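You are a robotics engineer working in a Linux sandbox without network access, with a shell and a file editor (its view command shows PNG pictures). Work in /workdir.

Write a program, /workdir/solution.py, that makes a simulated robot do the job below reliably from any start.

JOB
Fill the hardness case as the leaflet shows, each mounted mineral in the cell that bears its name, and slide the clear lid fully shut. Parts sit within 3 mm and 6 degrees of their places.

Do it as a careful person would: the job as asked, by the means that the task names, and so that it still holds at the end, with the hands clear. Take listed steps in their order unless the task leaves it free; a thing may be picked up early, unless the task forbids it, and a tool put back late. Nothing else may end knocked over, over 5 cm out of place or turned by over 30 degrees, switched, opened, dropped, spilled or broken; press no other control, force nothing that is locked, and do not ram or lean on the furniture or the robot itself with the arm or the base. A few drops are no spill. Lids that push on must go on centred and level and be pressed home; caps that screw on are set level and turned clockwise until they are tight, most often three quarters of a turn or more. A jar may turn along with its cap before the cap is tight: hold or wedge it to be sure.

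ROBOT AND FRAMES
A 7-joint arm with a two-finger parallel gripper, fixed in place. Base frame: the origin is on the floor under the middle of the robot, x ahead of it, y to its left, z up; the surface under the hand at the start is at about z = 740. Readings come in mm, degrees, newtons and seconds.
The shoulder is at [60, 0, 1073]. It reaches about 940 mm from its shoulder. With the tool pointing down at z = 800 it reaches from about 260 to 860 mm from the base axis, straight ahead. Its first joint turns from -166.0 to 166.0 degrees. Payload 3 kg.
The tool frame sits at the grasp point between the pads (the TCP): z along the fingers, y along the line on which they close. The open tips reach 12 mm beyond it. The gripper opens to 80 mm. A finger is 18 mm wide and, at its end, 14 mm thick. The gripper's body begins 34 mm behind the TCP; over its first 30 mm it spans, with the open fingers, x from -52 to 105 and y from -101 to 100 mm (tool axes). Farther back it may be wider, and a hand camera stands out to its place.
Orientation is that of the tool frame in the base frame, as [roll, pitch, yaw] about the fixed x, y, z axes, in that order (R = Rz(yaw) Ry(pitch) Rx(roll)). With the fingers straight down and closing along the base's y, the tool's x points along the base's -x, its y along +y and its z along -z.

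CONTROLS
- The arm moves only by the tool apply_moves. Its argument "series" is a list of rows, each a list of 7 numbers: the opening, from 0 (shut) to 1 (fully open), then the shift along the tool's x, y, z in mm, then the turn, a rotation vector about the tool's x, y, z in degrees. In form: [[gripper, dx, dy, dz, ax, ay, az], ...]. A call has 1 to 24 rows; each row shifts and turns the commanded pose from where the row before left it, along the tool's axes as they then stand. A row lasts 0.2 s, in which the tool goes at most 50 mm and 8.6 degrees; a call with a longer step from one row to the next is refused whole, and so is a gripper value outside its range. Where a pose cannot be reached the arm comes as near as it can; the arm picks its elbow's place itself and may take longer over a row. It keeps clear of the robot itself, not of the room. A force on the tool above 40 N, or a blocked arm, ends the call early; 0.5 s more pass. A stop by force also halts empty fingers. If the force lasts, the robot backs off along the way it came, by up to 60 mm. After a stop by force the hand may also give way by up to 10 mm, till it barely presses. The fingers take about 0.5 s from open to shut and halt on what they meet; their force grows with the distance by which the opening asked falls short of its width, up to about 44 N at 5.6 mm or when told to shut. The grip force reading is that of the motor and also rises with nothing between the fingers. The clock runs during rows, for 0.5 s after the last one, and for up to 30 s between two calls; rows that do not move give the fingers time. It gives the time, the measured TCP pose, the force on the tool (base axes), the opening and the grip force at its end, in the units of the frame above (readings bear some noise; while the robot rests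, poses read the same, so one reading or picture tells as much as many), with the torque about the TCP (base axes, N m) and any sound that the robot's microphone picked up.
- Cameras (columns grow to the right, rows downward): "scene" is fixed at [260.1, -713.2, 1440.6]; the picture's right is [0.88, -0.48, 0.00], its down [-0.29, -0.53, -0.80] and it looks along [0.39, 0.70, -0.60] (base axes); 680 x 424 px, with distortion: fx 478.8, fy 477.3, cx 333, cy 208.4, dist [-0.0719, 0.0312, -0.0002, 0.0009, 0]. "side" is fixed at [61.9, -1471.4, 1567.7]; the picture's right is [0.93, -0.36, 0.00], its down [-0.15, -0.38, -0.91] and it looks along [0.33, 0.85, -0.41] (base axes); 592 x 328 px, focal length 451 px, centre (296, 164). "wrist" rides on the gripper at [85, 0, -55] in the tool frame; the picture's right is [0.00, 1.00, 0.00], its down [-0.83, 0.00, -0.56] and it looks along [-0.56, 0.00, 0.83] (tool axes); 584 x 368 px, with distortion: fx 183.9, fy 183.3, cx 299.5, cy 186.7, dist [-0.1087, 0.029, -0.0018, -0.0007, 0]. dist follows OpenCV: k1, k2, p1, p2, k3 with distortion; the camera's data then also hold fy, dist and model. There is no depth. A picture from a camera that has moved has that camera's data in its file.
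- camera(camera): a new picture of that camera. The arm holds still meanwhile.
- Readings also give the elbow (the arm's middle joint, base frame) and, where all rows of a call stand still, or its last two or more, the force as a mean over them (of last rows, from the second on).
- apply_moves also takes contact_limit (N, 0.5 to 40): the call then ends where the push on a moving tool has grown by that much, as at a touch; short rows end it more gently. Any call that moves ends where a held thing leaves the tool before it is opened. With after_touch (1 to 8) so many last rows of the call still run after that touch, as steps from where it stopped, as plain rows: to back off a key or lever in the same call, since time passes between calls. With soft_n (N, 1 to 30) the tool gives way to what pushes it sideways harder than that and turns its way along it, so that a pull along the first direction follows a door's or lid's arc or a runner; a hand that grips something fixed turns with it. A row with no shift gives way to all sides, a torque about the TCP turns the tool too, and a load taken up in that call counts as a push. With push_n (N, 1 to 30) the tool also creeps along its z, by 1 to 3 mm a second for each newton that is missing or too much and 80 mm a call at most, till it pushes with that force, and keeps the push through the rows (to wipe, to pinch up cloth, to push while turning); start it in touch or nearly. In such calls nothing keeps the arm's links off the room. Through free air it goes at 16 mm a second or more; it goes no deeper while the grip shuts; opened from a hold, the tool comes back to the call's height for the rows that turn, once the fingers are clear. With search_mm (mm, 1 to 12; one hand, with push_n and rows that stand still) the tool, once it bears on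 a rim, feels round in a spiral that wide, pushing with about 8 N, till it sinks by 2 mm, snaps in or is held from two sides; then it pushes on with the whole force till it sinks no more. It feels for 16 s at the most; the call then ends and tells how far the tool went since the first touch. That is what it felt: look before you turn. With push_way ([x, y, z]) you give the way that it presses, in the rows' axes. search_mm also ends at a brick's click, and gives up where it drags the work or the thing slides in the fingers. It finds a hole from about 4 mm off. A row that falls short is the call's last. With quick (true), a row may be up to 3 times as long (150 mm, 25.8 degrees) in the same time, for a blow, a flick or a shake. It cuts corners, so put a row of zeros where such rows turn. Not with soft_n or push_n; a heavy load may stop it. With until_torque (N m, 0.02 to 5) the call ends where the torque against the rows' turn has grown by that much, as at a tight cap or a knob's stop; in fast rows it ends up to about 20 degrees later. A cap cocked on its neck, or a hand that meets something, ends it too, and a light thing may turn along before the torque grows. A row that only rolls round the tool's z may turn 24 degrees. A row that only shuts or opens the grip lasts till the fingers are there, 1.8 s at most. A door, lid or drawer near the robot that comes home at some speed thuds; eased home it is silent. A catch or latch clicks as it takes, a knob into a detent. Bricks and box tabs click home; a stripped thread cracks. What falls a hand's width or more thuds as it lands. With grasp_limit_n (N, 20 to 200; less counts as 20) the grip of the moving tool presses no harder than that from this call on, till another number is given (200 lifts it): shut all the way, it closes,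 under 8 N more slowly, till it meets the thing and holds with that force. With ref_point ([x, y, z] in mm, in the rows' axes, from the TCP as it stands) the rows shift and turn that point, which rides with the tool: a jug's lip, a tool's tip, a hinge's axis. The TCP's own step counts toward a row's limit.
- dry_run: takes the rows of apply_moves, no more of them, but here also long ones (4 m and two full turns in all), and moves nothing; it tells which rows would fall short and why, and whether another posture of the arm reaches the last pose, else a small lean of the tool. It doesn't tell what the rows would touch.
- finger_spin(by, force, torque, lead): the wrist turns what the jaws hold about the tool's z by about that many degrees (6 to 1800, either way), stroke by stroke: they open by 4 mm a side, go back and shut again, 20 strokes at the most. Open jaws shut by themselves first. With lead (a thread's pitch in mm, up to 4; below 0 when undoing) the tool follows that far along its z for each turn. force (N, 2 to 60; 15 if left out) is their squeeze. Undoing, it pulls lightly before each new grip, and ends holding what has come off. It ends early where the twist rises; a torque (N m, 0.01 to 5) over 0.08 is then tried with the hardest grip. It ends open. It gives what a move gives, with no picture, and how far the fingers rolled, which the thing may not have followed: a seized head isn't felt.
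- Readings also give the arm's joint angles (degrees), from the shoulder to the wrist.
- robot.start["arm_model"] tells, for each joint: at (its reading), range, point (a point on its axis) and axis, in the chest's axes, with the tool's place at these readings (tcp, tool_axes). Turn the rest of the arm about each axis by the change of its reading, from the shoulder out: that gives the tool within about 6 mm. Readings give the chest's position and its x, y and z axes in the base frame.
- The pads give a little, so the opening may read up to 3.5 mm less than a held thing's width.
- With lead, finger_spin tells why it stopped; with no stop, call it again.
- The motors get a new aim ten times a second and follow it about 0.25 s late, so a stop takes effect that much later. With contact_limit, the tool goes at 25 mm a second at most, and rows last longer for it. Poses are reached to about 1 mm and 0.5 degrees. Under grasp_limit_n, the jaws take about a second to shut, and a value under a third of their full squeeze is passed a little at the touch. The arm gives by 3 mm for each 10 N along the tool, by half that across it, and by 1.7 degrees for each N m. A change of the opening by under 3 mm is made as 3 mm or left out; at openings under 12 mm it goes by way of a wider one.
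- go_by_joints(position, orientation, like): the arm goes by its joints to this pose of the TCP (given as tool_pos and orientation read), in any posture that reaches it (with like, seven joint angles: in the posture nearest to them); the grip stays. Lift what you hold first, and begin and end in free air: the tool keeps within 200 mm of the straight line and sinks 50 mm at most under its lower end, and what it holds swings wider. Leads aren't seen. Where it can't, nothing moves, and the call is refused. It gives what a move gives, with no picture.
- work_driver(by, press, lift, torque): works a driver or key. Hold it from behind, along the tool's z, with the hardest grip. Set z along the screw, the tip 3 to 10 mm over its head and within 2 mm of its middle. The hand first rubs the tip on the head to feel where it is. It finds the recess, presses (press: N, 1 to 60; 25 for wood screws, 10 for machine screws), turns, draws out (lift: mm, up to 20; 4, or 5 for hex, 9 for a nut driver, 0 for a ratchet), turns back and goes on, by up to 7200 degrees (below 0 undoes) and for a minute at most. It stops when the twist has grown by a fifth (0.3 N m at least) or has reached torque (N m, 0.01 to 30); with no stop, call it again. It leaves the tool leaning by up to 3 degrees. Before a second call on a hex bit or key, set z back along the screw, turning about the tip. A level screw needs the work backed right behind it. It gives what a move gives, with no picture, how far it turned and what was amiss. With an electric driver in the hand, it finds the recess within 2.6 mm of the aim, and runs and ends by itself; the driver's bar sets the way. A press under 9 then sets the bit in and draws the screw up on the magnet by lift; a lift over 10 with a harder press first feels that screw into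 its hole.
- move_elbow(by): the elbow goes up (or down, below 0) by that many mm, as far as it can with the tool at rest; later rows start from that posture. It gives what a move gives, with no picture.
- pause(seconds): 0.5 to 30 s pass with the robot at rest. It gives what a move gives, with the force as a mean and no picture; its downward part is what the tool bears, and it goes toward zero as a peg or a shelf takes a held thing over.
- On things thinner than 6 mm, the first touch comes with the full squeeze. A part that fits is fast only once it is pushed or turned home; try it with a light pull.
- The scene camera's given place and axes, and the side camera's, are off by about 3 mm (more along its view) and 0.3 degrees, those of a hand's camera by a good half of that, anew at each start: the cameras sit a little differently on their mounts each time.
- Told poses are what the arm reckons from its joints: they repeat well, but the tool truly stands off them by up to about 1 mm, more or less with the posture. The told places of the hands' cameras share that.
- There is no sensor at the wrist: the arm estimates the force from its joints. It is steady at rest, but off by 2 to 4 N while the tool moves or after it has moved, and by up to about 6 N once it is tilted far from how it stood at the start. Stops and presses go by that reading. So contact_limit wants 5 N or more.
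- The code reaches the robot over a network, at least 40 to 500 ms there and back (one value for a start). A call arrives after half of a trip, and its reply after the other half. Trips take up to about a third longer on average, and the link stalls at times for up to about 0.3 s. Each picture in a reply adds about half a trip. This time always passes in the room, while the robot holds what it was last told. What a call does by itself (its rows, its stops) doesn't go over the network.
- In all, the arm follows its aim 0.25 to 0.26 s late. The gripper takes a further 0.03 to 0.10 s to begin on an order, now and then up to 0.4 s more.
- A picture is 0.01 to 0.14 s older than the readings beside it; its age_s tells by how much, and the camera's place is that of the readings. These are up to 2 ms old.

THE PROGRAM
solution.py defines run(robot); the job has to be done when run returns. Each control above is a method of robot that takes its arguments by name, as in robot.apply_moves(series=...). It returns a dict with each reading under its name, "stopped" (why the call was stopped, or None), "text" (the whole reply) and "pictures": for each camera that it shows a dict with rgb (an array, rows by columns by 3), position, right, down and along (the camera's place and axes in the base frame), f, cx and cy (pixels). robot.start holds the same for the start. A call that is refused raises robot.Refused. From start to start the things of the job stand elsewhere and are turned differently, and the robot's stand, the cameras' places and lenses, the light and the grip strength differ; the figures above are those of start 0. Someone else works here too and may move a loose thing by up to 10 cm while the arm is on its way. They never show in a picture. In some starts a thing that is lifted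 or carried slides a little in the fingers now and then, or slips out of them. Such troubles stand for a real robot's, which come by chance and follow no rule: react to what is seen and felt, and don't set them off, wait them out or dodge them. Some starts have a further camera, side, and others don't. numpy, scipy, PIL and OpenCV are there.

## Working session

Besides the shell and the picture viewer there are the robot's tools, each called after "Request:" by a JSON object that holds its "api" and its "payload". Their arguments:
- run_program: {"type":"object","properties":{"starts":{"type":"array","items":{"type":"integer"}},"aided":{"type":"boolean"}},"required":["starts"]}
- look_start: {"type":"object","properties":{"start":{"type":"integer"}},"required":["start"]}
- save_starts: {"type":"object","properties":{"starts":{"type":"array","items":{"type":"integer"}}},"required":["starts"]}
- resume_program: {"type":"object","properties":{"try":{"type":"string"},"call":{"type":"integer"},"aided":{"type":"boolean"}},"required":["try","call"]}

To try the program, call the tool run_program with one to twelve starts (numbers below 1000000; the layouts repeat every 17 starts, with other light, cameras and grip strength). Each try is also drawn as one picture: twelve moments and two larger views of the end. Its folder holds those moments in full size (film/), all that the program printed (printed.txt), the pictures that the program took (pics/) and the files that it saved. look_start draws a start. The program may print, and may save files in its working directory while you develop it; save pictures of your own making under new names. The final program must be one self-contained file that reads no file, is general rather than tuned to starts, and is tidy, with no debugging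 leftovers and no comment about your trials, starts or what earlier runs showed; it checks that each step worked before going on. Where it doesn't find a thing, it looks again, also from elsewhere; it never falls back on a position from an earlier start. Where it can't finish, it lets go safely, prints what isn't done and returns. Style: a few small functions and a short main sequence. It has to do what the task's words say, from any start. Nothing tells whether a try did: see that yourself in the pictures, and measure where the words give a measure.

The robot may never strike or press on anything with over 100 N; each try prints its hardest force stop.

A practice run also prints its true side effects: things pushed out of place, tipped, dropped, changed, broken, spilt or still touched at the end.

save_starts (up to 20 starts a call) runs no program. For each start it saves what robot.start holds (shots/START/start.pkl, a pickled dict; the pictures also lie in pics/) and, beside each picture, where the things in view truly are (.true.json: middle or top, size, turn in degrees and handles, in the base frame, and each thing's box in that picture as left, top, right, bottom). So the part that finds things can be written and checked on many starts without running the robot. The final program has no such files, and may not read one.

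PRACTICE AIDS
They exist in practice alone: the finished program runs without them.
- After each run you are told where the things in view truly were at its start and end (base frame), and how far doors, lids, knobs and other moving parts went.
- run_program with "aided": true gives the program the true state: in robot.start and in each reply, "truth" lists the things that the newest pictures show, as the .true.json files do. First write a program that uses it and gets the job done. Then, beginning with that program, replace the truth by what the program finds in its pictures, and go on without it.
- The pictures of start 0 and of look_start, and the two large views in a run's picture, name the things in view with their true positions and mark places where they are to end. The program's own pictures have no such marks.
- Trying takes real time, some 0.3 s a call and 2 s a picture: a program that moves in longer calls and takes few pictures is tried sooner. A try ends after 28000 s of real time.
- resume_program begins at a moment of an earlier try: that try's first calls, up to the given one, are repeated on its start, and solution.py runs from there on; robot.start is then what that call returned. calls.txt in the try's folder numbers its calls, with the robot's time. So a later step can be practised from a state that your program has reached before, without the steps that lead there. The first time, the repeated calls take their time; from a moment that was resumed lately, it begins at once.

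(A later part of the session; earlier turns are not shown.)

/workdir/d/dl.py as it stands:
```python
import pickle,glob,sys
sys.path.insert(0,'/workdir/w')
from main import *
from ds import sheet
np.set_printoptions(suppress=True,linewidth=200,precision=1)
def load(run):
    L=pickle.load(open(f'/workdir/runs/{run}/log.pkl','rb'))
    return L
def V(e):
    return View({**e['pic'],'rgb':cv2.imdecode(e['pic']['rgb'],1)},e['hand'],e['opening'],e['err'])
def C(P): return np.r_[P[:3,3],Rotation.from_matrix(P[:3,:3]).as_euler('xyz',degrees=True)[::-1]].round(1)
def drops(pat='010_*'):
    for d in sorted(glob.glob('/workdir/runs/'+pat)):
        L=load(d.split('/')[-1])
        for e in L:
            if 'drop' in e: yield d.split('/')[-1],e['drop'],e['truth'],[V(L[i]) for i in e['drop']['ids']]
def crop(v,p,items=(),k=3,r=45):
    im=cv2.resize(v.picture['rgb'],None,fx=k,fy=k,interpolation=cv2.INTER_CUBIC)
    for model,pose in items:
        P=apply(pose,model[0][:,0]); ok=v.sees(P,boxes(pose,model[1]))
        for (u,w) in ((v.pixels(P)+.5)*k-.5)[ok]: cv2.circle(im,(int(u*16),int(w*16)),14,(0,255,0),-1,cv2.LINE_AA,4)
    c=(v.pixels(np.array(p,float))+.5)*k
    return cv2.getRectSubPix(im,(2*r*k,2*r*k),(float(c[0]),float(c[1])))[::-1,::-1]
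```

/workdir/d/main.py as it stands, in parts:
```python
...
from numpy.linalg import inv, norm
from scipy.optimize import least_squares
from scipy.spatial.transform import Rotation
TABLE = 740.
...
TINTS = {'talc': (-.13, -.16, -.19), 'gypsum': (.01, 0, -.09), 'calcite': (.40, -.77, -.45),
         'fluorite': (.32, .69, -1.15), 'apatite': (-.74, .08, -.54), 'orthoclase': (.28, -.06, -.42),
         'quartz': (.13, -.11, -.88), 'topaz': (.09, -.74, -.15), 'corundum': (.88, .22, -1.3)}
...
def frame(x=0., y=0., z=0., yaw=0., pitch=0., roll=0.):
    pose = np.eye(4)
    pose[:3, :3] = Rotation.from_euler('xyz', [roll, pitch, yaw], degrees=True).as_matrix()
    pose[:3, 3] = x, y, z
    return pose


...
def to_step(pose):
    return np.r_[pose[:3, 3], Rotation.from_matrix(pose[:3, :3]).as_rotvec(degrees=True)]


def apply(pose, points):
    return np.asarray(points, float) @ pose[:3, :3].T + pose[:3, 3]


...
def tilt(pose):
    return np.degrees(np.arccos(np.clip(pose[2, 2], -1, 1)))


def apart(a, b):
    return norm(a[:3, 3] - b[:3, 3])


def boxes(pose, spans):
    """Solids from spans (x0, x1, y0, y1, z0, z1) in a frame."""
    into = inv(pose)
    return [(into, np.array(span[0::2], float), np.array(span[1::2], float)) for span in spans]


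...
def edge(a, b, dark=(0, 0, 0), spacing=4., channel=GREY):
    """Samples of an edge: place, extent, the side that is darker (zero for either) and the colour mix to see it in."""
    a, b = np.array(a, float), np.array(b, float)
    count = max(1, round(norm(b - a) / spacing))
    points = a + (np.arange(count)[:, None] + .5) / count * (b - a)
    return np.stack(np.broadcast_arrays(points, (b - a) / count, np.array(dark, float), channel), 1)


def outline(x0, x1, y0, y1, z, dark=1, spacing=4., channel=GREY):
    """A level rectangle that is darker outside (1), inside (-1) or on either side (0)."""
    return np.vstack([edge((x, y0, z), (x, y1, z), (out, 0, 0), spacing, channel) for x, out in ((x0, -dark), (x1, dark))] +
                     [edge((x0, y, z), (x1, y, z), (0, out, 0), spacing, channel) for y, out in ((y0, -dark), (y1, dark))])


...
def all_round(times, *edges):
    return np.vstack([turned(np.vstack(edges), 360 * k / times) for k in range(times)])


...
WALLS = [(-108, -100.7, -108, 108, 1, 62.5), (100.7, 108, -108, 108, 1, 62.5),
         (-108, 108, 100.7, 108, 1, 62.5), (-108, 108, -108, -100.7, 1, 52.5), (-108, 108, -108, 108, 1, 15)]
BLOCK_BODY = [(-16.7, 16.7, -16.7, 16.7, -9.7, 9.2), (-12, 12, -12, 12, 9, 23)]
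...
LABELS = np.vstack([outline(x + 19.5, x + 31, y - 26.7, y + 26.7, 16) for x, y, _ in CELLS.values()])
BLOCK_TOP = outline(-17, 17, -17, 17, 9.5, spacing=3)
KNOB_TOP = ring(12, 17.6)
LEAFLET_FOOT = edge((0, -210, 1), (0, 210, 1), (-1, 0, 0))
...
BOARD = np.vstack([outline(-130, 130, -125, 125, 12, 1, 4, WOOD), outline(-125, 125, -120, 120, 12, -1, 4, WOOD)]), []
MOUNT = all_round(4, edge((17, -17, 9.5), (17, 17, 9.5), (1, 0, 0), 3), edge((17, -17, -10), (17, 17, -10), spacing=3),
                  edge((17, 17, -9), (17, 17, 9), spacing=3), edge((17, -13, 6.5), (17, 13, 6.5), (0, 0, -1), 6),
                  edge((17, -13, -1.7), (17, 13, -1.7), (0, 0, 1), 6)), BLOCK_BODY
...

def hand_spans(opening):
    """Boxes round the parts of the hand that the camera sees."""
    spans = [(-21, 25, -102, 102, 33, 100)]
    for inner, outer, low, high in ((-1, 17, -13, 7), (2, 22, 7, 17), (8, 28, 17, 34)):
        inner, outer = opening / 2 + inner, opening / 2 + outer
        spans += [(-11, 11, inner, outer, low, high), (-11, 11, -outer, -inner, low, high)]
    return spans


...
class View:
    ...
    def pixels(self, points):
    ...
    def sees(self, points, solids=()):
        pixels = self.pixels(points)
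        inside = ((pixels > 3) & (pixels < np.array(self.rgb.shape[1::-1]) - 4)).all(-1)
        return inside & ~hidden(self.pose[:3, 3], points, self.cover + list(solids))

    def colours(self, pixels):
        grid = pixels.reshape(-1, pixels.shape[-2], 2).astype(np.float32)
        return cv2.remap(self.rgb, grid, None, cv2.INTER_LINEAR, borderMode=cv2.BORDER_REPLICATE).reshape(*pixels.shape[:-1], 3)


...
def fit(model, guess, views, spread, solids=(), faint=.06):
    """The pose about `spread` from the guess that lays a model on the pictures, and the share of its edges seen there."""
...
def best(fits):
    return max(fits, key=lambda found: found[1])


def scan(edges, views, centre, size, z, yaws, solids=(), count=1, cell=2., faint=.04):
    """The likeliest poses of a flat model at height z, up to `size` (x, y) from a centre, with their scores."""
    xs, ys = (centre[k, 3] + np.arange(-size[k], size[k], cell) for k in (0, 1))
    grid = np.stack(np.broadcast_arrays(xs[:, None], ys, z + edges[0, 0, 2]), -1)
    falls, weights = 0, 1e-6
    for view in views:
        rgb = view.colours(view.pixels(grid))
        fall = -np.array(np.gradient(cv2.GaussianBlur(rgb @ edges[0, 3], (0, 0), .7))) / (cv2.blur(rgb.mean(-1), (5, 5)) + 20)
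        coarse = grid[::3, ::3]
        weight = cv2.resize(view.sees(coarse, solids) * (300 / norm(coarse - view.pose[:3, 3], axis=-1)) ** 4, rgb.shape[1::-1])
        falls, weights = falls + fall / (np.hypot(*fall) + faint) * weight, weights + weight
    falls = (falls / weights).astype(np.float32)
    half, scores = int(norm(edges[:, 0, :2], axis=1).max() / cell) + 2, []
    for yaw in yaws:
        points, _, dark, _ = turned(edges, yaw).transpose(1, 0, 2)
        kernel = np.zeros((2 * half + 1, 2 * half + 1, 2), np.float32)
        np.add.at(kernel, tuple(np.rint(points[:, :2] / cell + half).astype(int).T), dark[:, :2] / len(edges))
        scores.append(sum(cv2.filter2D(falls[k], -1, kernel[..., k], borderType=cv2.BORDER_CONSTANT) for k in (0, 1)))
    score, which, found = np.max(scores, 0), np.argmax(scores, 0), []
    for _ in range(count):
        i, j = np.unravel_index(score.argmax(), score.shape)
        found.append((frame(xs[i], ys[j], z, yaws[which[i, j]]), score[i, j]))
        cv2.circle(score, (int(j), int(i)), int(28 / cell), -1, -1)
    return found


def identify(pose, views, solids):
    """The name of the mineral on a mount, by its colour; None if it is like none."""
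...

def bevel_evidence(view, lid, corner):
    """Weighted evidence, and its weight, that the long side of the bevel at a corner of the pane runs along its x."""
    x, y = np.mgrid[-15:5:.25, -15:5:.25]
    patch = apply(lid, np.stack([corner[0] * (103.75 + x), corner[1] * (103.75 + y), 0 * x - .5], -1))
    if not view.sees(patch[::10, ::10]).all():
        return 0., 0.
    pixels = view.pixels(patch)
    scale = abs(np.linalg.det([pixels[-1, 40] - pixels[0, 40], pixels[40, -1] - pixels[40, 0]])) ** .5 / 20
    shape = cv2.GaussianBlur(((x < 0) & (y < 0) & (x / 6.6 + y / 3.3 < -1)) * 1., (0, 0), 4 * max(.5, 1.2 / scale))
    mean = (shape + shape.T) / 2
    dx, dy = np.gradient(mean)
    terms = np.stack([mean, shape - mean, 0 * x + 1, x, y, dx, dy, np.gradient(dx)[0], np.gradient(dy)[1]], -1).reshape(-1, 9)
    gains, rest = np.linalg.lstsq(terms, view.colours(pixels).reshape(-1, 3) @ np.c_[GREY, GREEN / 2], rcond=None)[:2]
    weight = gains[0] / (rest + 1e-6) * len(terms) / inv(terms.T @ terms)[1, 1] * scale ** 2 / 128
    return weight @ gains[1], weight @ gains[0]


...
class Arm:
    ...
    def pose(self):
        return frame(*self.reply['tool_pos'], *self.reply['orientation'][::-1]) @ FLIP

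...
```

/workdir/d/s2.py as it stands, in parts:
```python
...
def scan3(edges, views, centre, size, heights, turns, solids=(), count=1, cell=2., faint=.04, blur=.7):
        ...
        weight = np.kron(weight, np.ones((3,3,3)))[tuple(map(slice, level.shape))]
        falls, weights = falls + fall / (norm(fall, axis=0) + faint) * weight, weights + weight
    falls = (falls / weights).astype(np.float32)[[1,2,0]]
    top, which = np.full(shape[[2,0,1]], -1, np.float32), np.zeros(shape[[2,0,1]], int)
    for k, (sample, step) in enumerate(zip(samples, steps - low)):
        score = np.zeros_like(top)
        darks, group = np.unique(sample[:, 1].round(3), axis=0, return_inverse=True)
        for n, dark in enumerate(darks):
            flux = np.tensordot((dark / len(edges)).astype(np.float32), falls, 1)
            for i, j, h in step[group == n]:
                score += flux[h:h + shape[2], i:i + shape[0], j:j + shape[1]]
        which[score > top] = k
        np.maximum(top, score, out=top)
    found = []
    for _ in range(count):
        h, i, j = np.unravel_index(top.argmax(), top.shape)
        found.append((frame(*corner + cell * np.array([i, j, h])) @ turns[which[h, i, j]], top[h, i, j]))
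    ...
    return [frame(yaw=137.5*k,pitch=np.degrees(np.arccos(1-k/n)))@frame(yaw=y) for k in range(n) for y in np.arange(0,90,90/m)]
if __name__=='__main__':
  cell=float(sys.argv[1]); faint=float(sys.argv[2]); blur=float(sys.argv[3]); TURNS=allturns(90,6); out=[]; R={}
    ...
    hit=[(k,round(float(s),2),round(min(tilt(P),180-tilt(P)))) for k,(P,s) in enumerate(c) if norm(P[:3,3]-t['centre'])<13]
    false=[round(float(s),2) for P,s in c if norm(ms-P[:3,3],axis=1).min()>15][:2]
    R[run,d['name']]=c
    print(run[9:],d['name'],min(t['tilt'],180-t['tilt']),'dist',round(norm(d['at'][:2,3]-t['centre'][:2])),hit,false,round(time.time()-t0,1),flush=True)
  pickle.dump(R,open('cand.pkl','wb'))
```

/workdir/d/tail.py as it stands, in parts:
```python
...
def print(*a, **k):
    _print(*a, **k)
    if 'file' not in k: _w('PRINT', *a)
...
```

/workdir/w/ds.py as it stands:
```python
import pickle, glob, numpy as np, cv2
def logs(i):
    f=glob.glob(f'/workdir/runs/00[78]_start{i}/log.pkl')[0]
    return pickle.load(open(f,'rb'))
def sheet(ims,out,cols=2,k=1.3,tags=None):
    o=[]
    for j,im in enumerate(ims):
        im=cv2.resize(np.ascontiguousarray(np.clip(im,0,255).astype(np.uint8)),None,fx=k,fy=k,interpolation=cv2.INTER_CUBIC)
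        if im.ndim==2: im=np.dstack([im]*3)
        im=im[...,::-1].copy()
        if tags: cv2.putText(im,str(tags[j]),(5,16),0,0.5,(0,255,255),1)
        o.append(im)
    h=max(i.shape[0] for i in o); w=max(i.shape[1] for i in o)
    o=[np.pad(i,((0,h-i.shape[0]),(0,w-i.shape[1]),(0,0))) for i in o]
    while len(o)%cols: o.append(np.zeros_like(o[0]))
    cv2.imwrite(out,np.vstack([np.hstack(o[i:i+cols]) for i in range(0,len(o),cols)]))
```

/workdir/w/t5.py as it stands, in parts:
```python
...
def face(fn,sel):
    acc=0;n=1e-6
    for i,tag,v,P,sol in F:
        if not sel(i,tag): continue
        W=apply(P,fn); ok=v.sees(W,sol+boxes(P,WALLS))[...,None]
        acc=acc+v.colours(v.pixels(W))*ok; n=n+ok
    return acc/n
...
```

View /workdir/d/a.png

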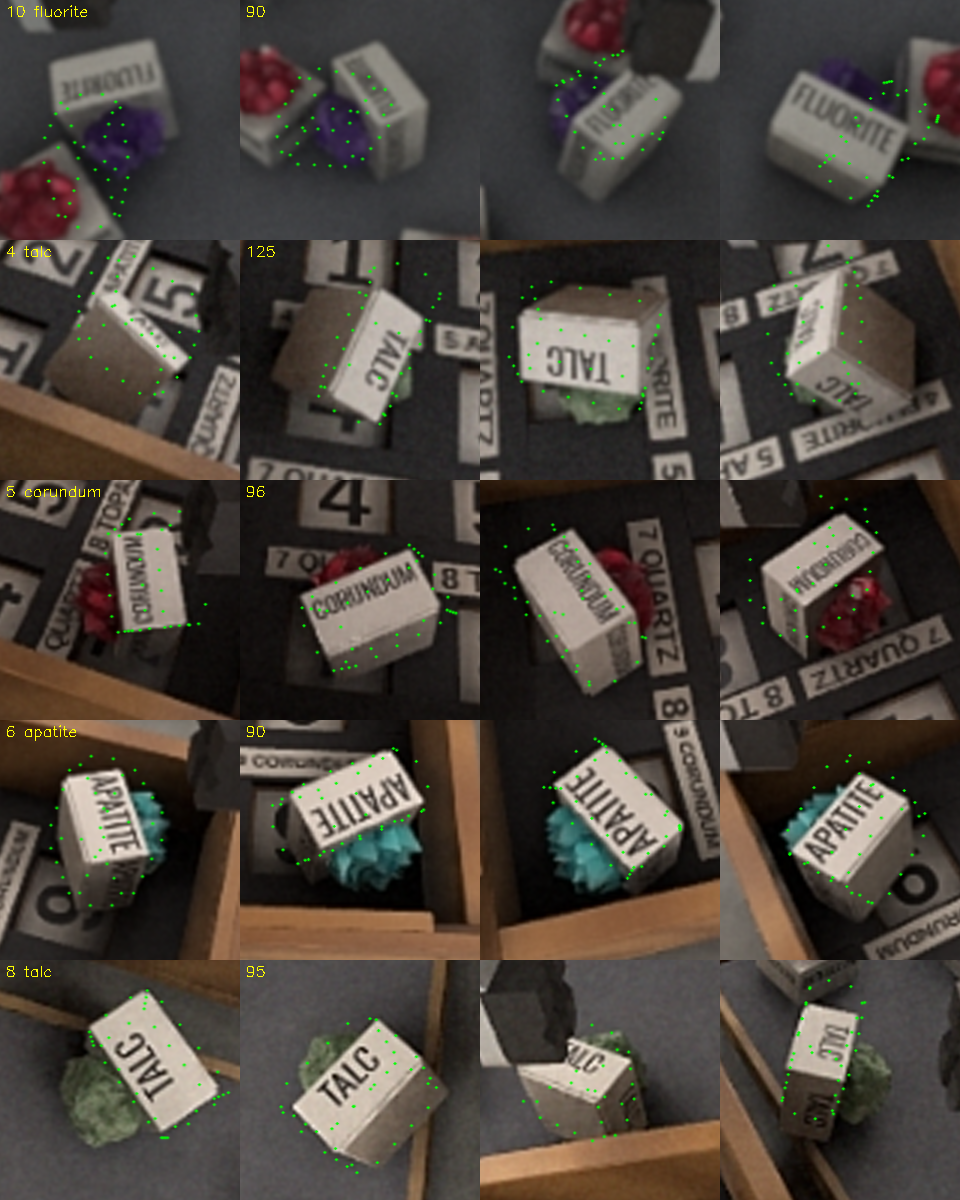

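```bash
cd /workdir/d; python - <<'E'
s=open('s2.py').read()
s=s.replace("flux = np.tensordot((dark / len(edges)).astype(np.float32), falls, 1)","if dark[2] < -.5: continue\n            flux = np.tensordot((dark * min(1, (dark[2] + .6)*1.2) / len(edges)).astype(np.float32), falls, 1)")
s=s.replace("<13]","<16]").replace(">15][:2]",">16][:2]")
open('s2.py','w').write(s)
E
python s2.py 3 .06 .6 > s2.out; cat s2.out
cat > s4.py <<'E'
from s2 import *
R=pickle.load(open('cand.pkl','rb')); ims=[];tg=[]
def mk(top,bot,ver):
    return all_round(4, edge((17, -17, 9.5), (17, 17, 9.5), top, 3), edge((17, -17, -10), (17, 17, -10),bot, spacing=3),
                  edge((17, 17, -9), (17, 17, 9),ver, spacing=3), edge((17, -13, 6.5), (17, 13, 6.5), (0, 0, -1), 6),
                  edge((17, -13, -1.7), (17, 13, -1.7), (0, 0, 1), 6)), BLOCK_BODY
O=(0,0,0); M=[MOUNT,mk(O,O,O)][int(sys.argv[1])]
for run,d,T,vs in drops():
    if (run,d['name']) not in R: continue
    t=T['mounted '+d['name']]; c=R[run,d['name']]; sol=boxes(d['case'],WALLS); t0=time.time()
    ms=np.array([m['centre'] for n,m in T.items() if n[:7]=='mounted' and n[8:]!=d['name']])
    res=[]
    for P,s in [x for x in c if norm(ms-x[0][:3,3],axis=1).min()>16][:5]:
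        fs=[fit(M,fit(M,frame(z=dz)@P@frame(roll=fl),vs,(5,5,5,14,14,14),sol)[0],vs,(3,3,3,8,8,8),sol) for fl in(0,180) for dz in(0,-7)]
        Q,sup=best(fs); other=max([f[1] for f in fs if f[0][:3,2]@Q[:3,2]<0]+[0])
        res.append((sup,Q,other))
    res.sort(key=lambda a:-a[0]); sup,Q,other=res[0]
    print(run[9:],d['name'],t['tilt'],'->',round(tilt(Q)),'miss',round(norm(apply(Q,(0,0,7))-t['centre'])),'sup %.2f flip %.2f next %.2f'%(sup,other,res[1][0]),identify(Q,vs,sol),round(time.time()-t0,1),flush=True)
E
python s4.py 0 > o0 & python s4.py 1 > o1; wait; paste o0 o1 | expand -t 80
```

```text
10 calcite 90 dist 84 [(0, 0.36, 84)] [0.15, 0.14] 1.4
10 fluorite 90 dist 51 [(0, 0.31, 87)] [0.19, 0.18] 1.3
10 orthoclase 90 dist 27 [(1, 0.34, 73), (6, 0.16, 82)] [0.15, 0.13] 1.1
10 quartz 78 dist 34 [(0, 0.34, 88)] [0.23, 0.23] 1.2
10 corundum 90 dist 43 [(1, 0.33, 68)] [0.12, 0.12] 0.9
3 fluorite 82 dist 17 [(0, 0.34, 80)] [0.22, 0.22] 1.0
3 apatite 90 dist 85 [(0, 0.36, 87)] [0.24, 0.24] 1.0
3 corundum 90 dist 126 [] [0.13, 0.13] 1.3
4 talc 55 dist 47 [(1, 0.3, 60)] [0.22, 0.21] 1.1
4 fluorite 90 dist 47 [(2, 0.32, 84)] [0.24, 0.23] 0.9
5 fluorite 38 dist 55 [(0, 0.34, 44), (10, 0.14, 54)] [0.2, 0.15] 1.3
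5 corundum 84 dist 41 [(0, 0.36, 75)] [0.22, 0.2] 1.2
5 topaz 90 dist 45 [(3, 0.28, 80)] [0.21, 0.21] 1.4
6 calcite 90 dist 94 [(0, 0.32, 75)] [0.16, 0.15] 1.3
6 gypsum 13 dist 12 [(0, 0.3, 53)] [0.23, 0.22] 1.2
6 fluorite 90 dist 75 [(0, 0.33, 81)] [0.19, 0.17] 1.4
6 orthoclase 90 dist 88 [(1, 0.32, 70)] [0.24, 0.22] 1.2
6 apatite 90 dist 37 [(0, 0.35, 84)] [0.24, 0.24] 1.4
7 talc 71 dist 59 [(0, 0.36, 74)] [0.22, 0.19] 1.1
7 apatite 90 dist 90 [(0, 0.34, 83)] [0.24, 0.22] 1.3
7 corundum 38 dist 30 [(1, 0.34, 46)] [0.15, 0.14] 1.2
8 talc 85 dist 57 [(0, 0.34, 80)] [0.23, 0.22] 1.3
8 quartz 20 dist 45 [(0, 0.36, 37)] [0.26, 0.24] 1.3
8 corundum 90 dist 76 [(2, 0.28, 84)] [0.23, 0.23] 1.3
8 topaz 90 dist 41 [(1, 0.31, 71)] [0.28, 0.25] 1.1
9 talc 90 dist 66 [(0, 0.35, 87)] [0.23, 0.23] 1.1
9 gypsum 90 dist 85 [(0, 0.34, 86)] [0.25, 0.23] 1.4
9 apatite 90 dist 45 [(0, 0.34, 84)] [0.24, 0.23] 1.2
9 quartz 90 dist 63 [(1, 0.28, 89)] [0.23, 0.22] 1.1
9 corundum 70 dist 37 [(1, 0.34, 71)] [0.26, 0.21] 1.1
10 calcite 90 -> 90 miss 14 sup 0.70 flip 0.63 next 0.39 None 2.7               10 calcite 90 -> 90 miss 1 sup 0.77 flip 0.70 next 0.40 calcite 2.7
10 fluorite 90 -> 90 miss 1 sup 0.68 flip 0.57 next 0.47 fluorite 2.5           10 fluorite 90 -> 90 miss 1 sup 0.76 flip 0.64 next 0.47 fluorite 2.6
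10 orthoclase 90 -> 91 miss 13 sup 0.60 flip 0.53 next 0.42 gypsum 3.1          10 orthoclase 90 -> 89 miss 2 sup 0.71 flip 0.64 next 0.47 gypsum 3.0
10 quartz 78 -> 84 miss 2 sup 0.66 flip 0.65 next 0.51 gypsum 3.0               10 quartz 78 -> 84 miss 1 sup 0.71 flip 0.66 next 0.55 gypsum 3.1
10 corundum 90 -> 109 miss 4 sup 0.54 flip 0.48 next 0.36 corundum 3.2          10 corundum 90 -> 77 miss 17 sup 0.58 flip 0.56 next 0.40 gypsum 3.2
3 fluorite 82 -> 82 miss 3 sup 0.69 flip 0.62 next 0.56 fluorite 2.6            3 fluorite 82 -> 82 miss 3 sup 0.76 flip 0.64 next 0.56 fluorite 2.8
3 apatite 90 -> 90 miss 2 sup 0.58 flip 0.58 next 0.46 apatite 3.0              3 apatite 90 -> 90 miss 2 sup 0.72 flip 0.63 next 0.51 apatite 3.0
3 corundum 90 -> 104 miss 258 sup 0.31 flip 0.31 next 0.30 None 3.0             3 corundum 90 -> 75 miss 241 sup 0.35 flip 0.34 next 0.32 gypsum 2.9
4 talc 125 -> 123 miss 1 sup 0.65 flip 0.46 next 0.51 None 2.4                  4 talc 125 -> 123 miss 1 sup 0.66 flip 0.61 next 0.53 None 2.4
4 fluorite 90 -> 169 miss 144 sup 0.59 flip 0.44 next 0.58 None 2.4             4 fluorite 90 -> 90 miss 0 sup 0.69 flip 0.62 next 0.59 fluorite 2.4
5 fluorite 142 -> 142 miss 1 sup 0.73 flip 0.70 next 0.43 None 2.8              5 fluorite 142 -> 142 miss 1 sup 0.73 flip 0.70 next 0.45 None 2.7
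5 corundum 96 -> 95 miss 1 sup 0.61 flip 0.55 next 0.49 corundum 2.7            5 corundum 96 -> 95 miss 1 sup 0.71 flip 0.62 next 0.54 corundum 2.5
5 topaz 90 -> 91 miss 2 sup 0.63 flip 0.61 next 0.45 None 2.6                   5 topaz 90 -> 91 miss 2 sup 0.72 flip 0.61 next 0.50 None 2.5
6 calcite 90 -> 89 miss 13 sup 0.63 flip 0.61 next 0.43 None 2.8                6 calcite 90 -> 91 miss 2 sup 0.73 flip 0.64 next 0.48 calcite 2.8
6 gypsum 13 -> 124 miss 10 sup 0.51 flip 0.49 next 0.42 None 2.7                6 gypsum 13 -> 57 miss 7 sup 0.53 flip 0.53 next 0.46 gypsum 3.0
6 fluorite 90 -> 90 miss 1 sup 0.62 flip 0.59 next 0.46 fluorite 2.6            6 fluorite 90 -> 90 miss 1 sup 0.71 flip 0.61 next 0.50 fluorite 2.8
6 orthoclase 90 -> 110 miss 10 sup 0.54 flip 0.50 next 0.47 None 2.5            6 orthoclase 90 -> 90 miss 1 sup 0.63 flip 0.60 next 0.54 orthoclase 2.7
6 apatite 90 -> 90 miss 1 sup 0.65 flip 0.58 next 0.47 apatite 2.9              6 apatite 90 -> 90 miss 1 sup 0.72 flip 0.63 next 0.50 apatite 2.9
7 talc 109 -> 109 miss 2 sup 0.66 flip 0.54 next 0.51 None 3.0                  7 talc 109 -> 109 miss 2 sup 0.67 flip 0.61 next 0.54 None 2.7
7 apatite 90 -> 168 miss 149 sup 0.62 flip 0.58 next 0.58 None 2.6              7 apatite 90 -> 90 miss 1 sup 0.68 flip 0.59 next 0.62 apatite 2.7
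7 corundum 142 -> 142 miss 1 sup 0.71 flip 0.67 next 0.42 None 3.0              7 corundum 142 -> 142 miss 1 sup 0.71 flip 0.67 next 0.48 None 2.9
8 talc 95 -> 95 miss 2 sup 0.64 flip 0.59 next 0.54 talc 2.6                    8 talc 95 -> 95 miss 2 sup 0.69 flip 0.59 next 0.52 talc 2.6
8 quartz 160 -> 18 miss 14 sup 0.65 flip 0.65 next 0.46 gypsum 2.8              8 quartz 160 -> 162 miss 1 sup 0.67 flip 0.65 next 0.53 None 2.8
8 corundum 90 -> 90 miss 1 sup 0.59 flip 0.58 next 0.48 corundum 2.5            8 corundum 90 -> 90 miss 1 sup 0.68 flip 0.61 next 0.52 corundum 2.5
8 topaz 90 -> 90 miss 2 sup 0.61 flip 0.57 next 0.49 None 2.4                   8 topaz 90 -> 91 miss 2 sup 0.69 flip 0.57 next 0.55 None 2.5
9 talc 90 -> 90 miss 16 sup 0.59 flip 0.58 next 0.52 quartz 2.2                 9 talc 90 -> 90 miss 2 sup 0.69 flip 0.62 next 0.54 talc 2.2
9 gypsum 90 -> 91 miss 1 sup 0.67 flip 0.62 next 0.47 gypsum 2.4                9 gypsum 90 -> 91 miss 1 sup 0.75 flip 0.64 next 0.52 gypsum 2.5
9 apatite 90 -> 88 miss 1 sup 0.63 flip 0.53 next 0.51 apatite 2.6              9 apatite 90 -> 90 miss 1 sup 0.71 flip 0.61 next 0.50 apatite 2.6
9 quartz 90 -> 90 miss 14 sup 0.59 flip 0.53 next 0.52 gypsum 2.5               9 quartz 90 -> 90 miss 1 sup 0.68 flip 0.62 next 0.56 gypsum 2.5
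9 corundum 110 -> 110 miss 1 sup 0.68 flip 0.57 next 0.50 None 2.9              9 corundum 110 -> 110 miss 1 sup 0.70 flip 0.64 next 0.53 corundum 2.7
```

```bash
cd /workdir/d; cat > s5.py <<'E'
from s2 import *
def mk(top,bot,ver):
    return all_round(4, edge((17, -17, 9.5), (17, 17, 9.5), top, 3), edge((17, -17, -10), (17, 17, -10),bot, spacing=3),
                  edge((17, 17, -9), (17, 17, 9),ver, spacing=3), edge((17, -13, 6.5), (17, 13, 6.5), (0, 0, -1), 6),
                  edge((17, -13, -1.7), (17, 13, -1.7), (0, 0, 1), 6)), BLOCK_BODY
O=(0,0,0); M=mk(O,O,O)
SIDE=[(17,y,z) for y in(-13,-6.5,0,6.5,13) for z in(-7,-4.5)]
FACES=[(apply(frame(yaw=a),(1,0,0)),apply(frame(yaw=a),SIDE)) for a in(0,90,180,270)]+[((0,0,-1),[(x,y,-10) for x in(-13,-4,4,13) for y in(-13,-4,4,13)]),
   ((0,0,1),[(x * a, y * b, 9.5) for x in (-1, 1) for y in (-1, 1) for a, b in ((14, 14), (14.5, 11), (11, 14.5))])]
STONE=[(r * np.cos(a), r * np.sin(a), 15) for r in (2, 4.5, 7) for a in np.radians(np.arange(0, 360, 30))]
def sample(views,points,solids,normal=None):
    out=[np.zeros((0,3))]
    for v in views:
        way=v.pose[:3,3]-points[0]
        if normal is None or way@normal>.25*norm(way):
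            out.append(np.log(v.colours(v.pixels(points))+5)[v.sees(points,solids)])
    return np.vstack(out)
def inspect(pose,views,solids):
    own=boxes(pose,BLOCK_BODY); plain=[]; white=None
    for normal,points in sorted(FACES,key=lambda f:pose[2,:3]@f[0]):
        c=sample(views,apply(pose,points),own+solids,pose[:3,:3]@normal)
        if len(c)>3:
            white=np.median(c,0); plain+=list((abs(c-white).max(1)<.17)&(np.ptp(white)<.45))
    stone=sample(views,apply(pose,STONE),own[:1]+solids)
    if white is None: return 0,None,9,0
    if len(stone)<24: return np.mean(plain),'?',0,white
    r,g,b=np.median(stone,0)-white
    misses = {name: norm((np.array([r-g,b-g,g]) - tint) * [1, 1, .35]) for name, tint in TINTS.items()}
    name=min(misses,key=misses.get)
    return np.mean(plain),name,misses[name],white
if __name__=='__main__':
  R=pickle.load(open('cand.pkl','rb')); part=int(sys.argv[1])
  for k,(run,d,T,vs) in enumerate(drops()):
    if (run,d['name']) not in R or k%2!=part: continue
    t=T['mounted '+d['name']]; c=R[run,d['name']]; sol=boxes(d['case'],WALLS); t0=time.time()
    ms=np.array([m['centre'] for n,m in T.items() if n[:7]=='mounted' and n[8:]!=d['name']])
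    res=[]
    for P,s in [x for x in c if norm(ms-x[0][:3,3],axis=1).min()>16][:5]:
        fs=[fit(M,fit(M,frame(z=dz)@P@frame(roll=fl),vs,(5,5,5,14,14,14),sol)[0],vs,(3,3,3,8,8,8),sol) for fl in(0,180) for dz in(0,-7)]
        fs=[(Q,sup,inspect(Q,vs,sol)) for Q,sup in fs]
        res.append(max(fs,key=lambda f:f[1]*f[2][0]))
    res.sort(key=lambda f:-f[1]*f[2][0]); Q,sup,ins=res[0]
    print(run[9:],d['name'],t['tilt'],'->',round(tilt(Q)),'miss',round(norm(apply(Q,(0,0,7))-t['centre'])),'sup %.2f plain %.2f %s %.2f'%(sup,*ins[:3]),np.round(np.exp(ins[3])),'| next',['%.2f %.2f %s %.2f'%(f[1],*f[2][:3]) for f in res[1:3]],flush=True)
E
python s5.py 0 > o0 & python s5.py 1 > o1; wait; cat o0 o1
```

```text
10 calcite 90 -> 91 miss 1 sup 0.77 plain 0.89 calcite 0.12 [144. 141. 131.] | next ['0.39 0.76 gypsum 0.06', '0.36 0.79 gypsum 0.02']
10 orthoclase 90 -> 89 miss 2 sup 0.71 plain 0.81 orthoclase 0.15 [142. 140. 131.] | next ['0.38 0.68 gypsum 0.12', '0.46 0.54 quartz 0.24']
10 quartz 78 -> 84 miss 1 sup 0.71 plain 0.82 quartz 0.05 [140. 136. 126.] | next ['0.53 0.59 quartz 0.25', '0.49 0.47 gypsum 0.04']
3 fluorite 82 -> 82 miss 3 sup 0.76 plain 0.67 fluorite 0.03 [91. 87. 80.] | next ['0.55 0.47 ? 0.00', '0.50 0.50 gypsum 0.12']
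3 apatite 90 -> 90 miss 2 sup 0.72 plain 0.78 apatite 0.13 [142. 136. 126.] | next ['0.48 0.42 quartz 0.29', '0.44 0.41 gypsum 0.12']
3 corundum 90 -> 72 miss 175 sup 0.30 plain 0.93 orthoclase 0.15 [79. 78. 73.] | next ['0.29 0.84 gypsum 0.04', '0.29 0.81 ? 0.00']
4 talc 125 -> 123 miss 1 sup 0.66 plain 0.74 ? 0.00 [202. 193. 184.] | next ['0.49 0.44 gypsum 0.08', '0.48 0.42 quartz 0.19']
5 fluorite 142 -> 142 miss 1 sup 0.73 plain 0.90 ? 0.00 [167. 151. 140.] | next ['0.42 0.73 calcite 0.05', '0.40 0.57 quartz 0.26']
5 corundum 96 -> 95 miss 1 sup 0.71 plain 0.84 corundum 0.22 [181. 166. 156.] | next ['0.54 0.51 quartz 0.14', '0.49 0.42 gypsum 0.25']
6 gypsum 13 -> 124 miss 11 sup 0.53 plain 0.60 quartz 0.11 [129. 115. 105.] | next ['0.38 0.78 gypsum 0.09', '0.43 0.42 ? 0.00']
6 orthoclase 90 -> 90 miss 1 sup 0.63 plain 0.86 orthoclase 0.09 [210. 195. 182.] | next ['0.54 0.47 quartz 0.30', '0.48 0.14 gypsum 0.49']
7 talc 109 -> 109 miss 2 sup 0.67 plain 0.82 talc 0.25 [162. 159. 147.] | next ['0.43 0.77 ? 0.00', '0.45 0.60 fluorite 0.06']
7 apatite 90 -> 90 miss 1 sup 0.68 plain 0.80 apatite 0.08 [166. 163. 150.] | next ['0.58 0.65 gypsum 0.03', '0.49 0.59 gypsum 0.04']
7 corundum 142 -> 142 miss 1 sup 0.71 plain 1.00 ? 0.00 [178. 175. 162.] | next ['0.27 1.00 orthoclase 0.19', '0.46 0.56 gypsum 0.11']
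8 corundum 90 -> 90 miss 1 sup 0.68 plain 0.75 corundum 0.16 [218. 204. 191.] | next ['0.52 0.64 talc 0.24', '0.42 0.63 quartz 0.11']
9 talc 90 -> 90 miss 2 sup 0.69 plain 0.79 talc 0.27 [186. 169. 154.] | next ['0.45 0.62 gypsum 0.05', '0.51 0.54 ? 0.00']
9 gypsum 90 -> 91 miss 1 sup 0.75 plain 0.85 gypsum 0.11 [180. 164. 149.] | next ['0.48 0.56 gypsum 0.05', '0.50 0.38 quartz 0.21']
9 quartz 90 -> 90 miss 1 sup 0.68 plain 0.80 quartz 0.11 [193. 176. 161.] | next ['0.45 0.81 fluorite 0.29', '0.51 0.66 corundum 0.27']
10 fluorite 90 -> 90 miss 1 sup 0.76 plain 0.85 fluorite 0.07 [149. 146. 138.] | next ['0.45 0.00 gypsum 0.35', '0.43 0.00 gypsum 0.53']
10 corundum 90 -> 77 miss 17 sup 0.57 plain 0.64 gypsum 0.19 [96. 93. 87.] | next ['0.38 0.68 quartz 0.13', '0.40 0.60 gypsum 0.17']
4 fluorite 90 -> 90 miss 0 sup 0.69 plain 0.43 fluorite 0.07 [91. 84. 74.] | next ['0.59 0.43 ? 0.00', '0.44 0.47 ? 0.00']
5 topaz 90 -> 91 miss 2 sup 0.72 plain 0.92 topaz 0.27 [100.  89.  80.] | next ['0.47 0.47 gypsum 0.15', '0.44 0.40 calcite 0.36']
6 calcite 90 -> 91 miss 2 sup 0.73 plain 0.77 calcite 0.09 [182. 169. 157.] | next ['0.35 0.71 gypsum 0.05', '0.36 0.64 gypsum 0.04']
6 fluorite 90 -> 90 miss 1 sup 0.71 plain 0.79 fluorite 0.04 [196. 183. 171.] | next ['0.42 0.68 gypsum 0.07', '0.38 0.59 talc 0.21']
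6 apatite 90 -> 90 miss 1 sup 0.72 plain 0.80 apatite 0.13 [219. 204. 190.] | next ['0.48 0.45 gypsum 0.13', '0.47 0.31 gypsum 0.13']
8 talc 95 -> 95 miss 2 sup 0.69 plain 0.80 talc 0.29 [212. 197. 183.] | next ['0.46 0.58 gypsum 0.04', '0.49 0.32 gypsum 0.41']
8 quartz 160 -> 162 miss 1 sup 0.67 plain 0.85 ? 0.00 [210. 197. 183.] | next ['0.47 0.41 quartz 0.34', '0.46 0.37 quartz 0.23']
8 topaz 90 -> 91 miss 2 sup 0.69 plain 0.79 quartz 0.33 [178. 166. 152.] | next ['0.42 0.59 quartz 0.32', '0.44 0.51 gypsum 0.05']
9 apatite 90 -> 90 miss 1 sup 0.71 plain 0.84 apatite 0.06 [174. 157. 143.] | next ['0.37 0.80 gypsum 0.15', '0.50 0.49 gypsum 0.02']
9 corundum 110 -> 110 miss 1 sup 0.70 plain 0.69 corundum 0.32 [187. 171. 156.] | next ['0.53 0.59 gypsum 0.06', '0.48 0.46 gypsum 0.09']
```

```bash
cd /workdir/d; python - <<'E'
s=open('main.py').read()
a=s.index('def scan('); b=s.index('def bevel_evidence')
new='''def shading(views, grid, channel, solids, faint):
    """At each point of a grid, the way in which the pictures grow darker; the nearer cameras count for more."""
    falls, weights = 0, 1e-6
    for view in views:
        rgb = view.colours(view.pixels(grid))
        fall = -np.array(np.gradient(ndimage.gaussian_filter(rgb @ channel, (.6, .6, 0))))
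        fall /= ndimage.uniform_filter(rgb.mean(-1), (5, 5, 1)) + 20
        coarse = grid[::3, ::3, ::3]
        weight = view.sees(coarse, solids) * (300 / norm(coarse - view.pose[:3, 3], axis=-1)) ** 4
        weight = np.kron(weight, np.ones((3, 3, 3)))[tuple(map(slice, grid.shape[:3]))]
        falls, weights = falls + fall / (norm(fall, axis=0) + faint) * weight, weights + weight
    return np.moveaxis(falls / weights, 3, 1).astype(np.float32)


def scan(edges, views, centre, size, heights, turns, solids=(), count=1, cell=2., faint=.05):
    """The likeliest poses of an outline up to `size` (x, y) from a centre, between two heights over the table, with their scores."""
    samples = np.array([apply(turn, edges[:, [0, 2]]) for turn in turns])
    steps = np.rint(samples[:, :, 0] / cell).astype(int)
    low, high = steps.min((0, 1)) - 1, steps.max((0, 1)) + 1
    corner = np.r_[centre[:2, 3] - size, TABLE + heights[0]]
    nx, ny, nz = shape = (np.r_[2 * np.array(size), np.diff(heights)] / cell + 1).astype(int)
    grid = corner + cell * np.moveaxis(np.mgrid[tuple(map(slice, low, shape + high))], 0, -1)
    falls = shading(views, grid, edges[0, 3], solids, faint)
    top, which = np.full((nz, nx, ny), -1, np.float32), np.zeros((nz, nx, ny), int)
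    for k, (darks, offsets) in enumerate(zip(samples[:, :, 1], steps - low)):
        shown = np.clip(1.2 * darks[:, 2] + .7, 0, 1)
        darks, group = np.unique((darks * shown[:, None] / shown.sum()).round(6), axis=0, return_inverse=True)
        score = np.zeros_like(top)
        for n in np.flatnonzero(darks.any(1)):
            flux = np.tensordot(darks[n].astype(np.float32), falls, 1)
            for i, j, h in offsets[group.ravel() == n]:
                score += flux[h:h + nz, i:i + nx, j:j + ny]
        which[score > top] = k
        np.maximum(top, score, out=top)
    found, gap = [], int(20 / cell)
    for _ in range(count):
        h, i, j = np.unravel_index(top.argmax(), top.shape)
        found.append((frame(*corner + cell * np.array([i, j, h])) @ turns[which[h, i, j]], top[h, i, j]))
        top[:, max(i - gap, 0):i + gap, max(j - gap, 0):j + gap] = -1
    return found


def log_colours(points, views, solids):
    return np.vstack([np.zeros((0, 3))] + [np.log(view.colours(view.pixels(points)) + 5)[view.sees(points, solids)] for view in views])


def inspect(pose, views, solids):
    """The share of a block's faces that looks plain white, and the mineral on it by its colour (None if unclear)."""
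    own, plain, white = boxes(pose, BLOCK_BODY), [], None
    for normal, points in sorted(BLOCK_FACES, key=lambda face: pose[2, :3] @ face[0]):
        facing = [view for view in views if apply(inv(pose), view.pose[:3, 3]) @ normal > .3 * apart(view.pose, pose)]
        colours = log_colours(apply(pose, points), facing, own + solids)
        if len(colours) > 3:
            white = np.median(colours, 0)
            plain += list((abs(colours - white).max(1) < .17) & (np.ptp(white) < .45))
    stone = log_colours(apply(pose, STONE), views, own[:1] + solids)
    if not plain or len(stone) < 20:
        return np.mean(plain or [0]), None
    red, green, blue = np.median(stone, 0) - white
    misses = {name: norm((np.array([red - green, blue - green, green]) - tint) * [1, 1, .35]) for name, tint in TINTS.items()}
    name = min(misses, key=misses.get)
    return np.mean(plain), name if misses[name] < .2 + .25 * norm(TINTS[name][:2]) else None


'''
s=s[:a]+new+s[b:]
s=s.replace("from scipy.optimize","from scipy import ndimage\nfrom scipy.optimize")
s=s.replace("BLOCK_TOP = outline(-17, 17, -17, 17, 9.5, spacing=3)\n",'''BLOCK_OUTLINE = all_round(4, edge((17, 17, -8), (17, 17, 8), (.7, .7, 0), 8),
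                          *(edge((17, -15, 9.75 * up), (17, 15, 9.75 * up), (.7, 0, .7 * up), 7.5) for up in (-1, 1)))
''')
s=s.replace("def hand_spans(",'''# Points on the blank parts of a block's faces, with each face's normal, and points within its mineral.
BLOCK_FACES = [(turn[:3, 0], apply(turn, [(17, y, z) for y in (-13, -6.5, 0, 6.5, 13) for z in (-7, -4.5)]))
               for turn in (frame(yaw=yaw) for yaw in range(0, 360, 90))]
BLOCK_FACES += [((0, 0, -1), [(x, y, -10) for x in (-13, -4, 4, 13) for y in (-13, -4, 4, 13)]),
                ((0, 0, 1), [(x * a, y * b, 9.5) for x in (-1, 1) for y in (-1, 1) for a, b in ((14, 14), (14.5, 11), (11, 14.5))])]
STONE = [(r * np.cos(a), r * np.sin(a), 15) for r in (2, 4.5, 7) for a in np.radians(np.arange(0, 360, 30))]


def yaws(first, last, step):
    return [frame(yaw=yaw) for yaw in np.arange(first, last + .1, step)]


def tumbles(*tilts):
    """The ways a block can lie at these tilts, about 15 degrees apart."""
    return [frame(yaw=yaw, pitch=pitch) @ spin for pitch in tilts for spin in yaws(0, 75, 15)
            for yaw in np.arange(0, 360, 15 / np.sin(np.radians(pitch)))]


def hand_spans(''')
open('main.py','w').write(s)
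E
cat > s6.py <<'E'
from dl import *; import time
from s5 import M
part=int(sys.argv[1]); st={0:[],1:[]}
for d in sorted(glob.glob('/workdir/runs/009*')+glob.glob('/workdir/runs/010*'))[part::2]:
    L=load(d.split('/')[-1]); T=L[11]['truth']; c=T['hardness case']; case=frame(*c['centre'][:2],740,c['yaw']+90); b=T['mineral board']; board=frame(*b['centre'][:2],740,b['yaw']+90)
    t0=time.time(); r=scan(LABELS,[V(L[0])],frame(650,0),(260,320),(0,0),yaws(-45,45,3),count=3); t1=time.time()
    vs=[V(L[6]),V(L[7])]; sol=boxes(case,WALLS)
    r2=scan(BOARD[0],vs,case@frame(30,250),(320,320),(0,0),yaws(-30,30,2),sol,count=2); t2=time.time()
    r3=scan(LEAFLET_FOOT,vs,case@frame(270),(160,500),(0,0),yaws(-15,15,1.5),sol,cell=3); lf=T.get('hardness case leaflet',dict(centre=[0,0],yaw=0))
    f=lambda r,T:[(round(float(s),2),to_step(inv(T)@P)[[0,1,5]].round().tolist()) for P,s in r]
    print(d[-7:],f(r,case),round(t1-t0,1),f(r2,board),round(t2-t1,1),f(r3,frame(*lf['centre'][:2],740,lf['yaw']+90)))
    vs=[V(e) for e in L[8:12]]; t0=time.time()
    r=scan(BLOCK_OUTLINE,vs,board,(260,260),(8,29),yaws(0,80,10),sol,14,3); t1=time.time()
    ms={n[8:]:m for n,m in T.items() if n[:7]=='mounted'}; tr=[];fa=[]
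    for P,s in r:
        n=min(ms,key=lambda n:norm(P[:2,3]-ms[n]['centre'][:2])); true=norm(P[:2,3]-ms[n]['centre'][:2])<10
        (tr if true else fa).append(round(float(s),2))
        near = sorted(vs, key=lambda view: apart(view.pose, P))[:3]
        for k,mod in enumerate((MOUNT,M)):
            Q,sup=fit(mod,P,near,(4,4,6,6,6,6),sol); pl,nm=inspect(Q,near,sol)
            st[k].append((true,sup,pl,tilt(Q),Q[2,3]-ms[n]['foot_top_z'][0]-10,nm==n,nm is None))
    print('    ',len(tr),tr,fa,round(t1-t0,1))
for k in st:
    a=np.array(st[k],float); t=a[a[:,0]==1]; f=a[a[:,0]==0]
    np.set_printoptions(precision=2)
    print(k,'true sup',np.percentile(t[:,1],[0,5,50]),'plain',np.percentile(t[:,2],[0,5,50]),'prod',np.sort(t[:,1]*t[:,2])[:3],'tilt',np.percentile(t[:,3],[50,95,100]),'z',t[:,4].mean().round(2),t[:,4].std().round(2),'id',t[:,5].mean(),t[:,6].mean(),'false sup',np.sort(f[:,1])[-3:],np.sort(f[:,1]*f[:,2])[-3:])
E
python s6.py 0 > o0 & python s6.py 1 > o1; wait; cat o0 o1
```

```text
Traceback (most recent call last):
  File "/workdir/d/s6.py", line 6, in <module>
    t0=time.time(); r=scan(LABELS,[V(L[0])],frame(650,0),(260,320),(0,0),yaws(-45,45,3),count=3); t1=time.time()
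                      ~~~~^^^^^^^^^^^^^^^^^^^^^^^^^^^^^^^^^^^^^^^^^^^^^^^^^^^^^^^^^^^^^^^^^^^^^^
  File "/workdir/d/main.py", line 308, in scan
    falls = shading(views, grid, edges[0, 3], solids, faint)
  File "/workdir/d/main.py", line 290, in shading
    rgb = view.colours(view.pixels(grid))
  File "/workdir/d/main.py", line 236, in colours
    return cv2.remap(self.rgb, grid, None, cv2.INTER_LINEAR, borderMode=cv2.BORDER_REPLICATE).reshape(*pixels.shape[:-1], 3)
           ~~~~~~~~~^^^^^^^^^^^^^^^^^^^^^^^^^^^^^^^^^^^^^^^^^^^^^^^^^^^^^^^^^^^^^^^^^^^^^^^^^
cv2.error: OpenCV(4.12.0) /io/opencv/modules/imgproc/src/imgwarp.cpp:1713: error: (-215:Assertion failed) dst.cols < SHRT_MAX && dst.rows < SHRT_MAX && src.cols < SHRT_MAX && src.rows < SHRT_MAX in function 'remap'

Traceback (most recent call last):
  File "/workdir/d/s6.py", line 6, in <module>
    t0=time.time(); r=scan(LABELS,[V(L[0])],frame(650,0),(260,320),(0,0),yaws(-45,45,3),count=3); t1=time.time()
                      ~~~~^^^^^^^^^^^^^^^^^^^^^^^^^^^^^^^^^^^^^^^^^^^^^^^^^^^^^^^^^^^^^^^^^^^^^^
  File "/workdir/d/main.py", line 308, in scan
    falls = shading(views, grid, edges[0, 3], solids, faint)
  File "/workdir/d/main.py", line 290, in shading
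    rgb = view.colours(view.pixels(grid))
  File "/workdir/d/main.py", line 236, in colours
    return cv2.remap(self.rgb, grid, None, cv2.INTER_LINEAR, borderMode=cv2.BORDER_REPLICATE).reshape(*pixels.shape[:-1], 3)
           ~~~~~~~~~^^^^^^^^^^^^^^^^^^^^^^^^^^^^^^^^^^^^^^^^^^^^^^^^^^^^^^^^^^^^^^^^^^^^^^^^^
cv2.error: OpenCV(4.12.0) /io/opencv/modules/imgproc/src/imgwarp.cpp:1713: error: (-215:Assertion failed) dst.cols < SHRT_MAX && dst.rows < SHRT_MAX && src.cols < SHRT_MAX && src.rows < SHRT_MAX in function 'remap'
```

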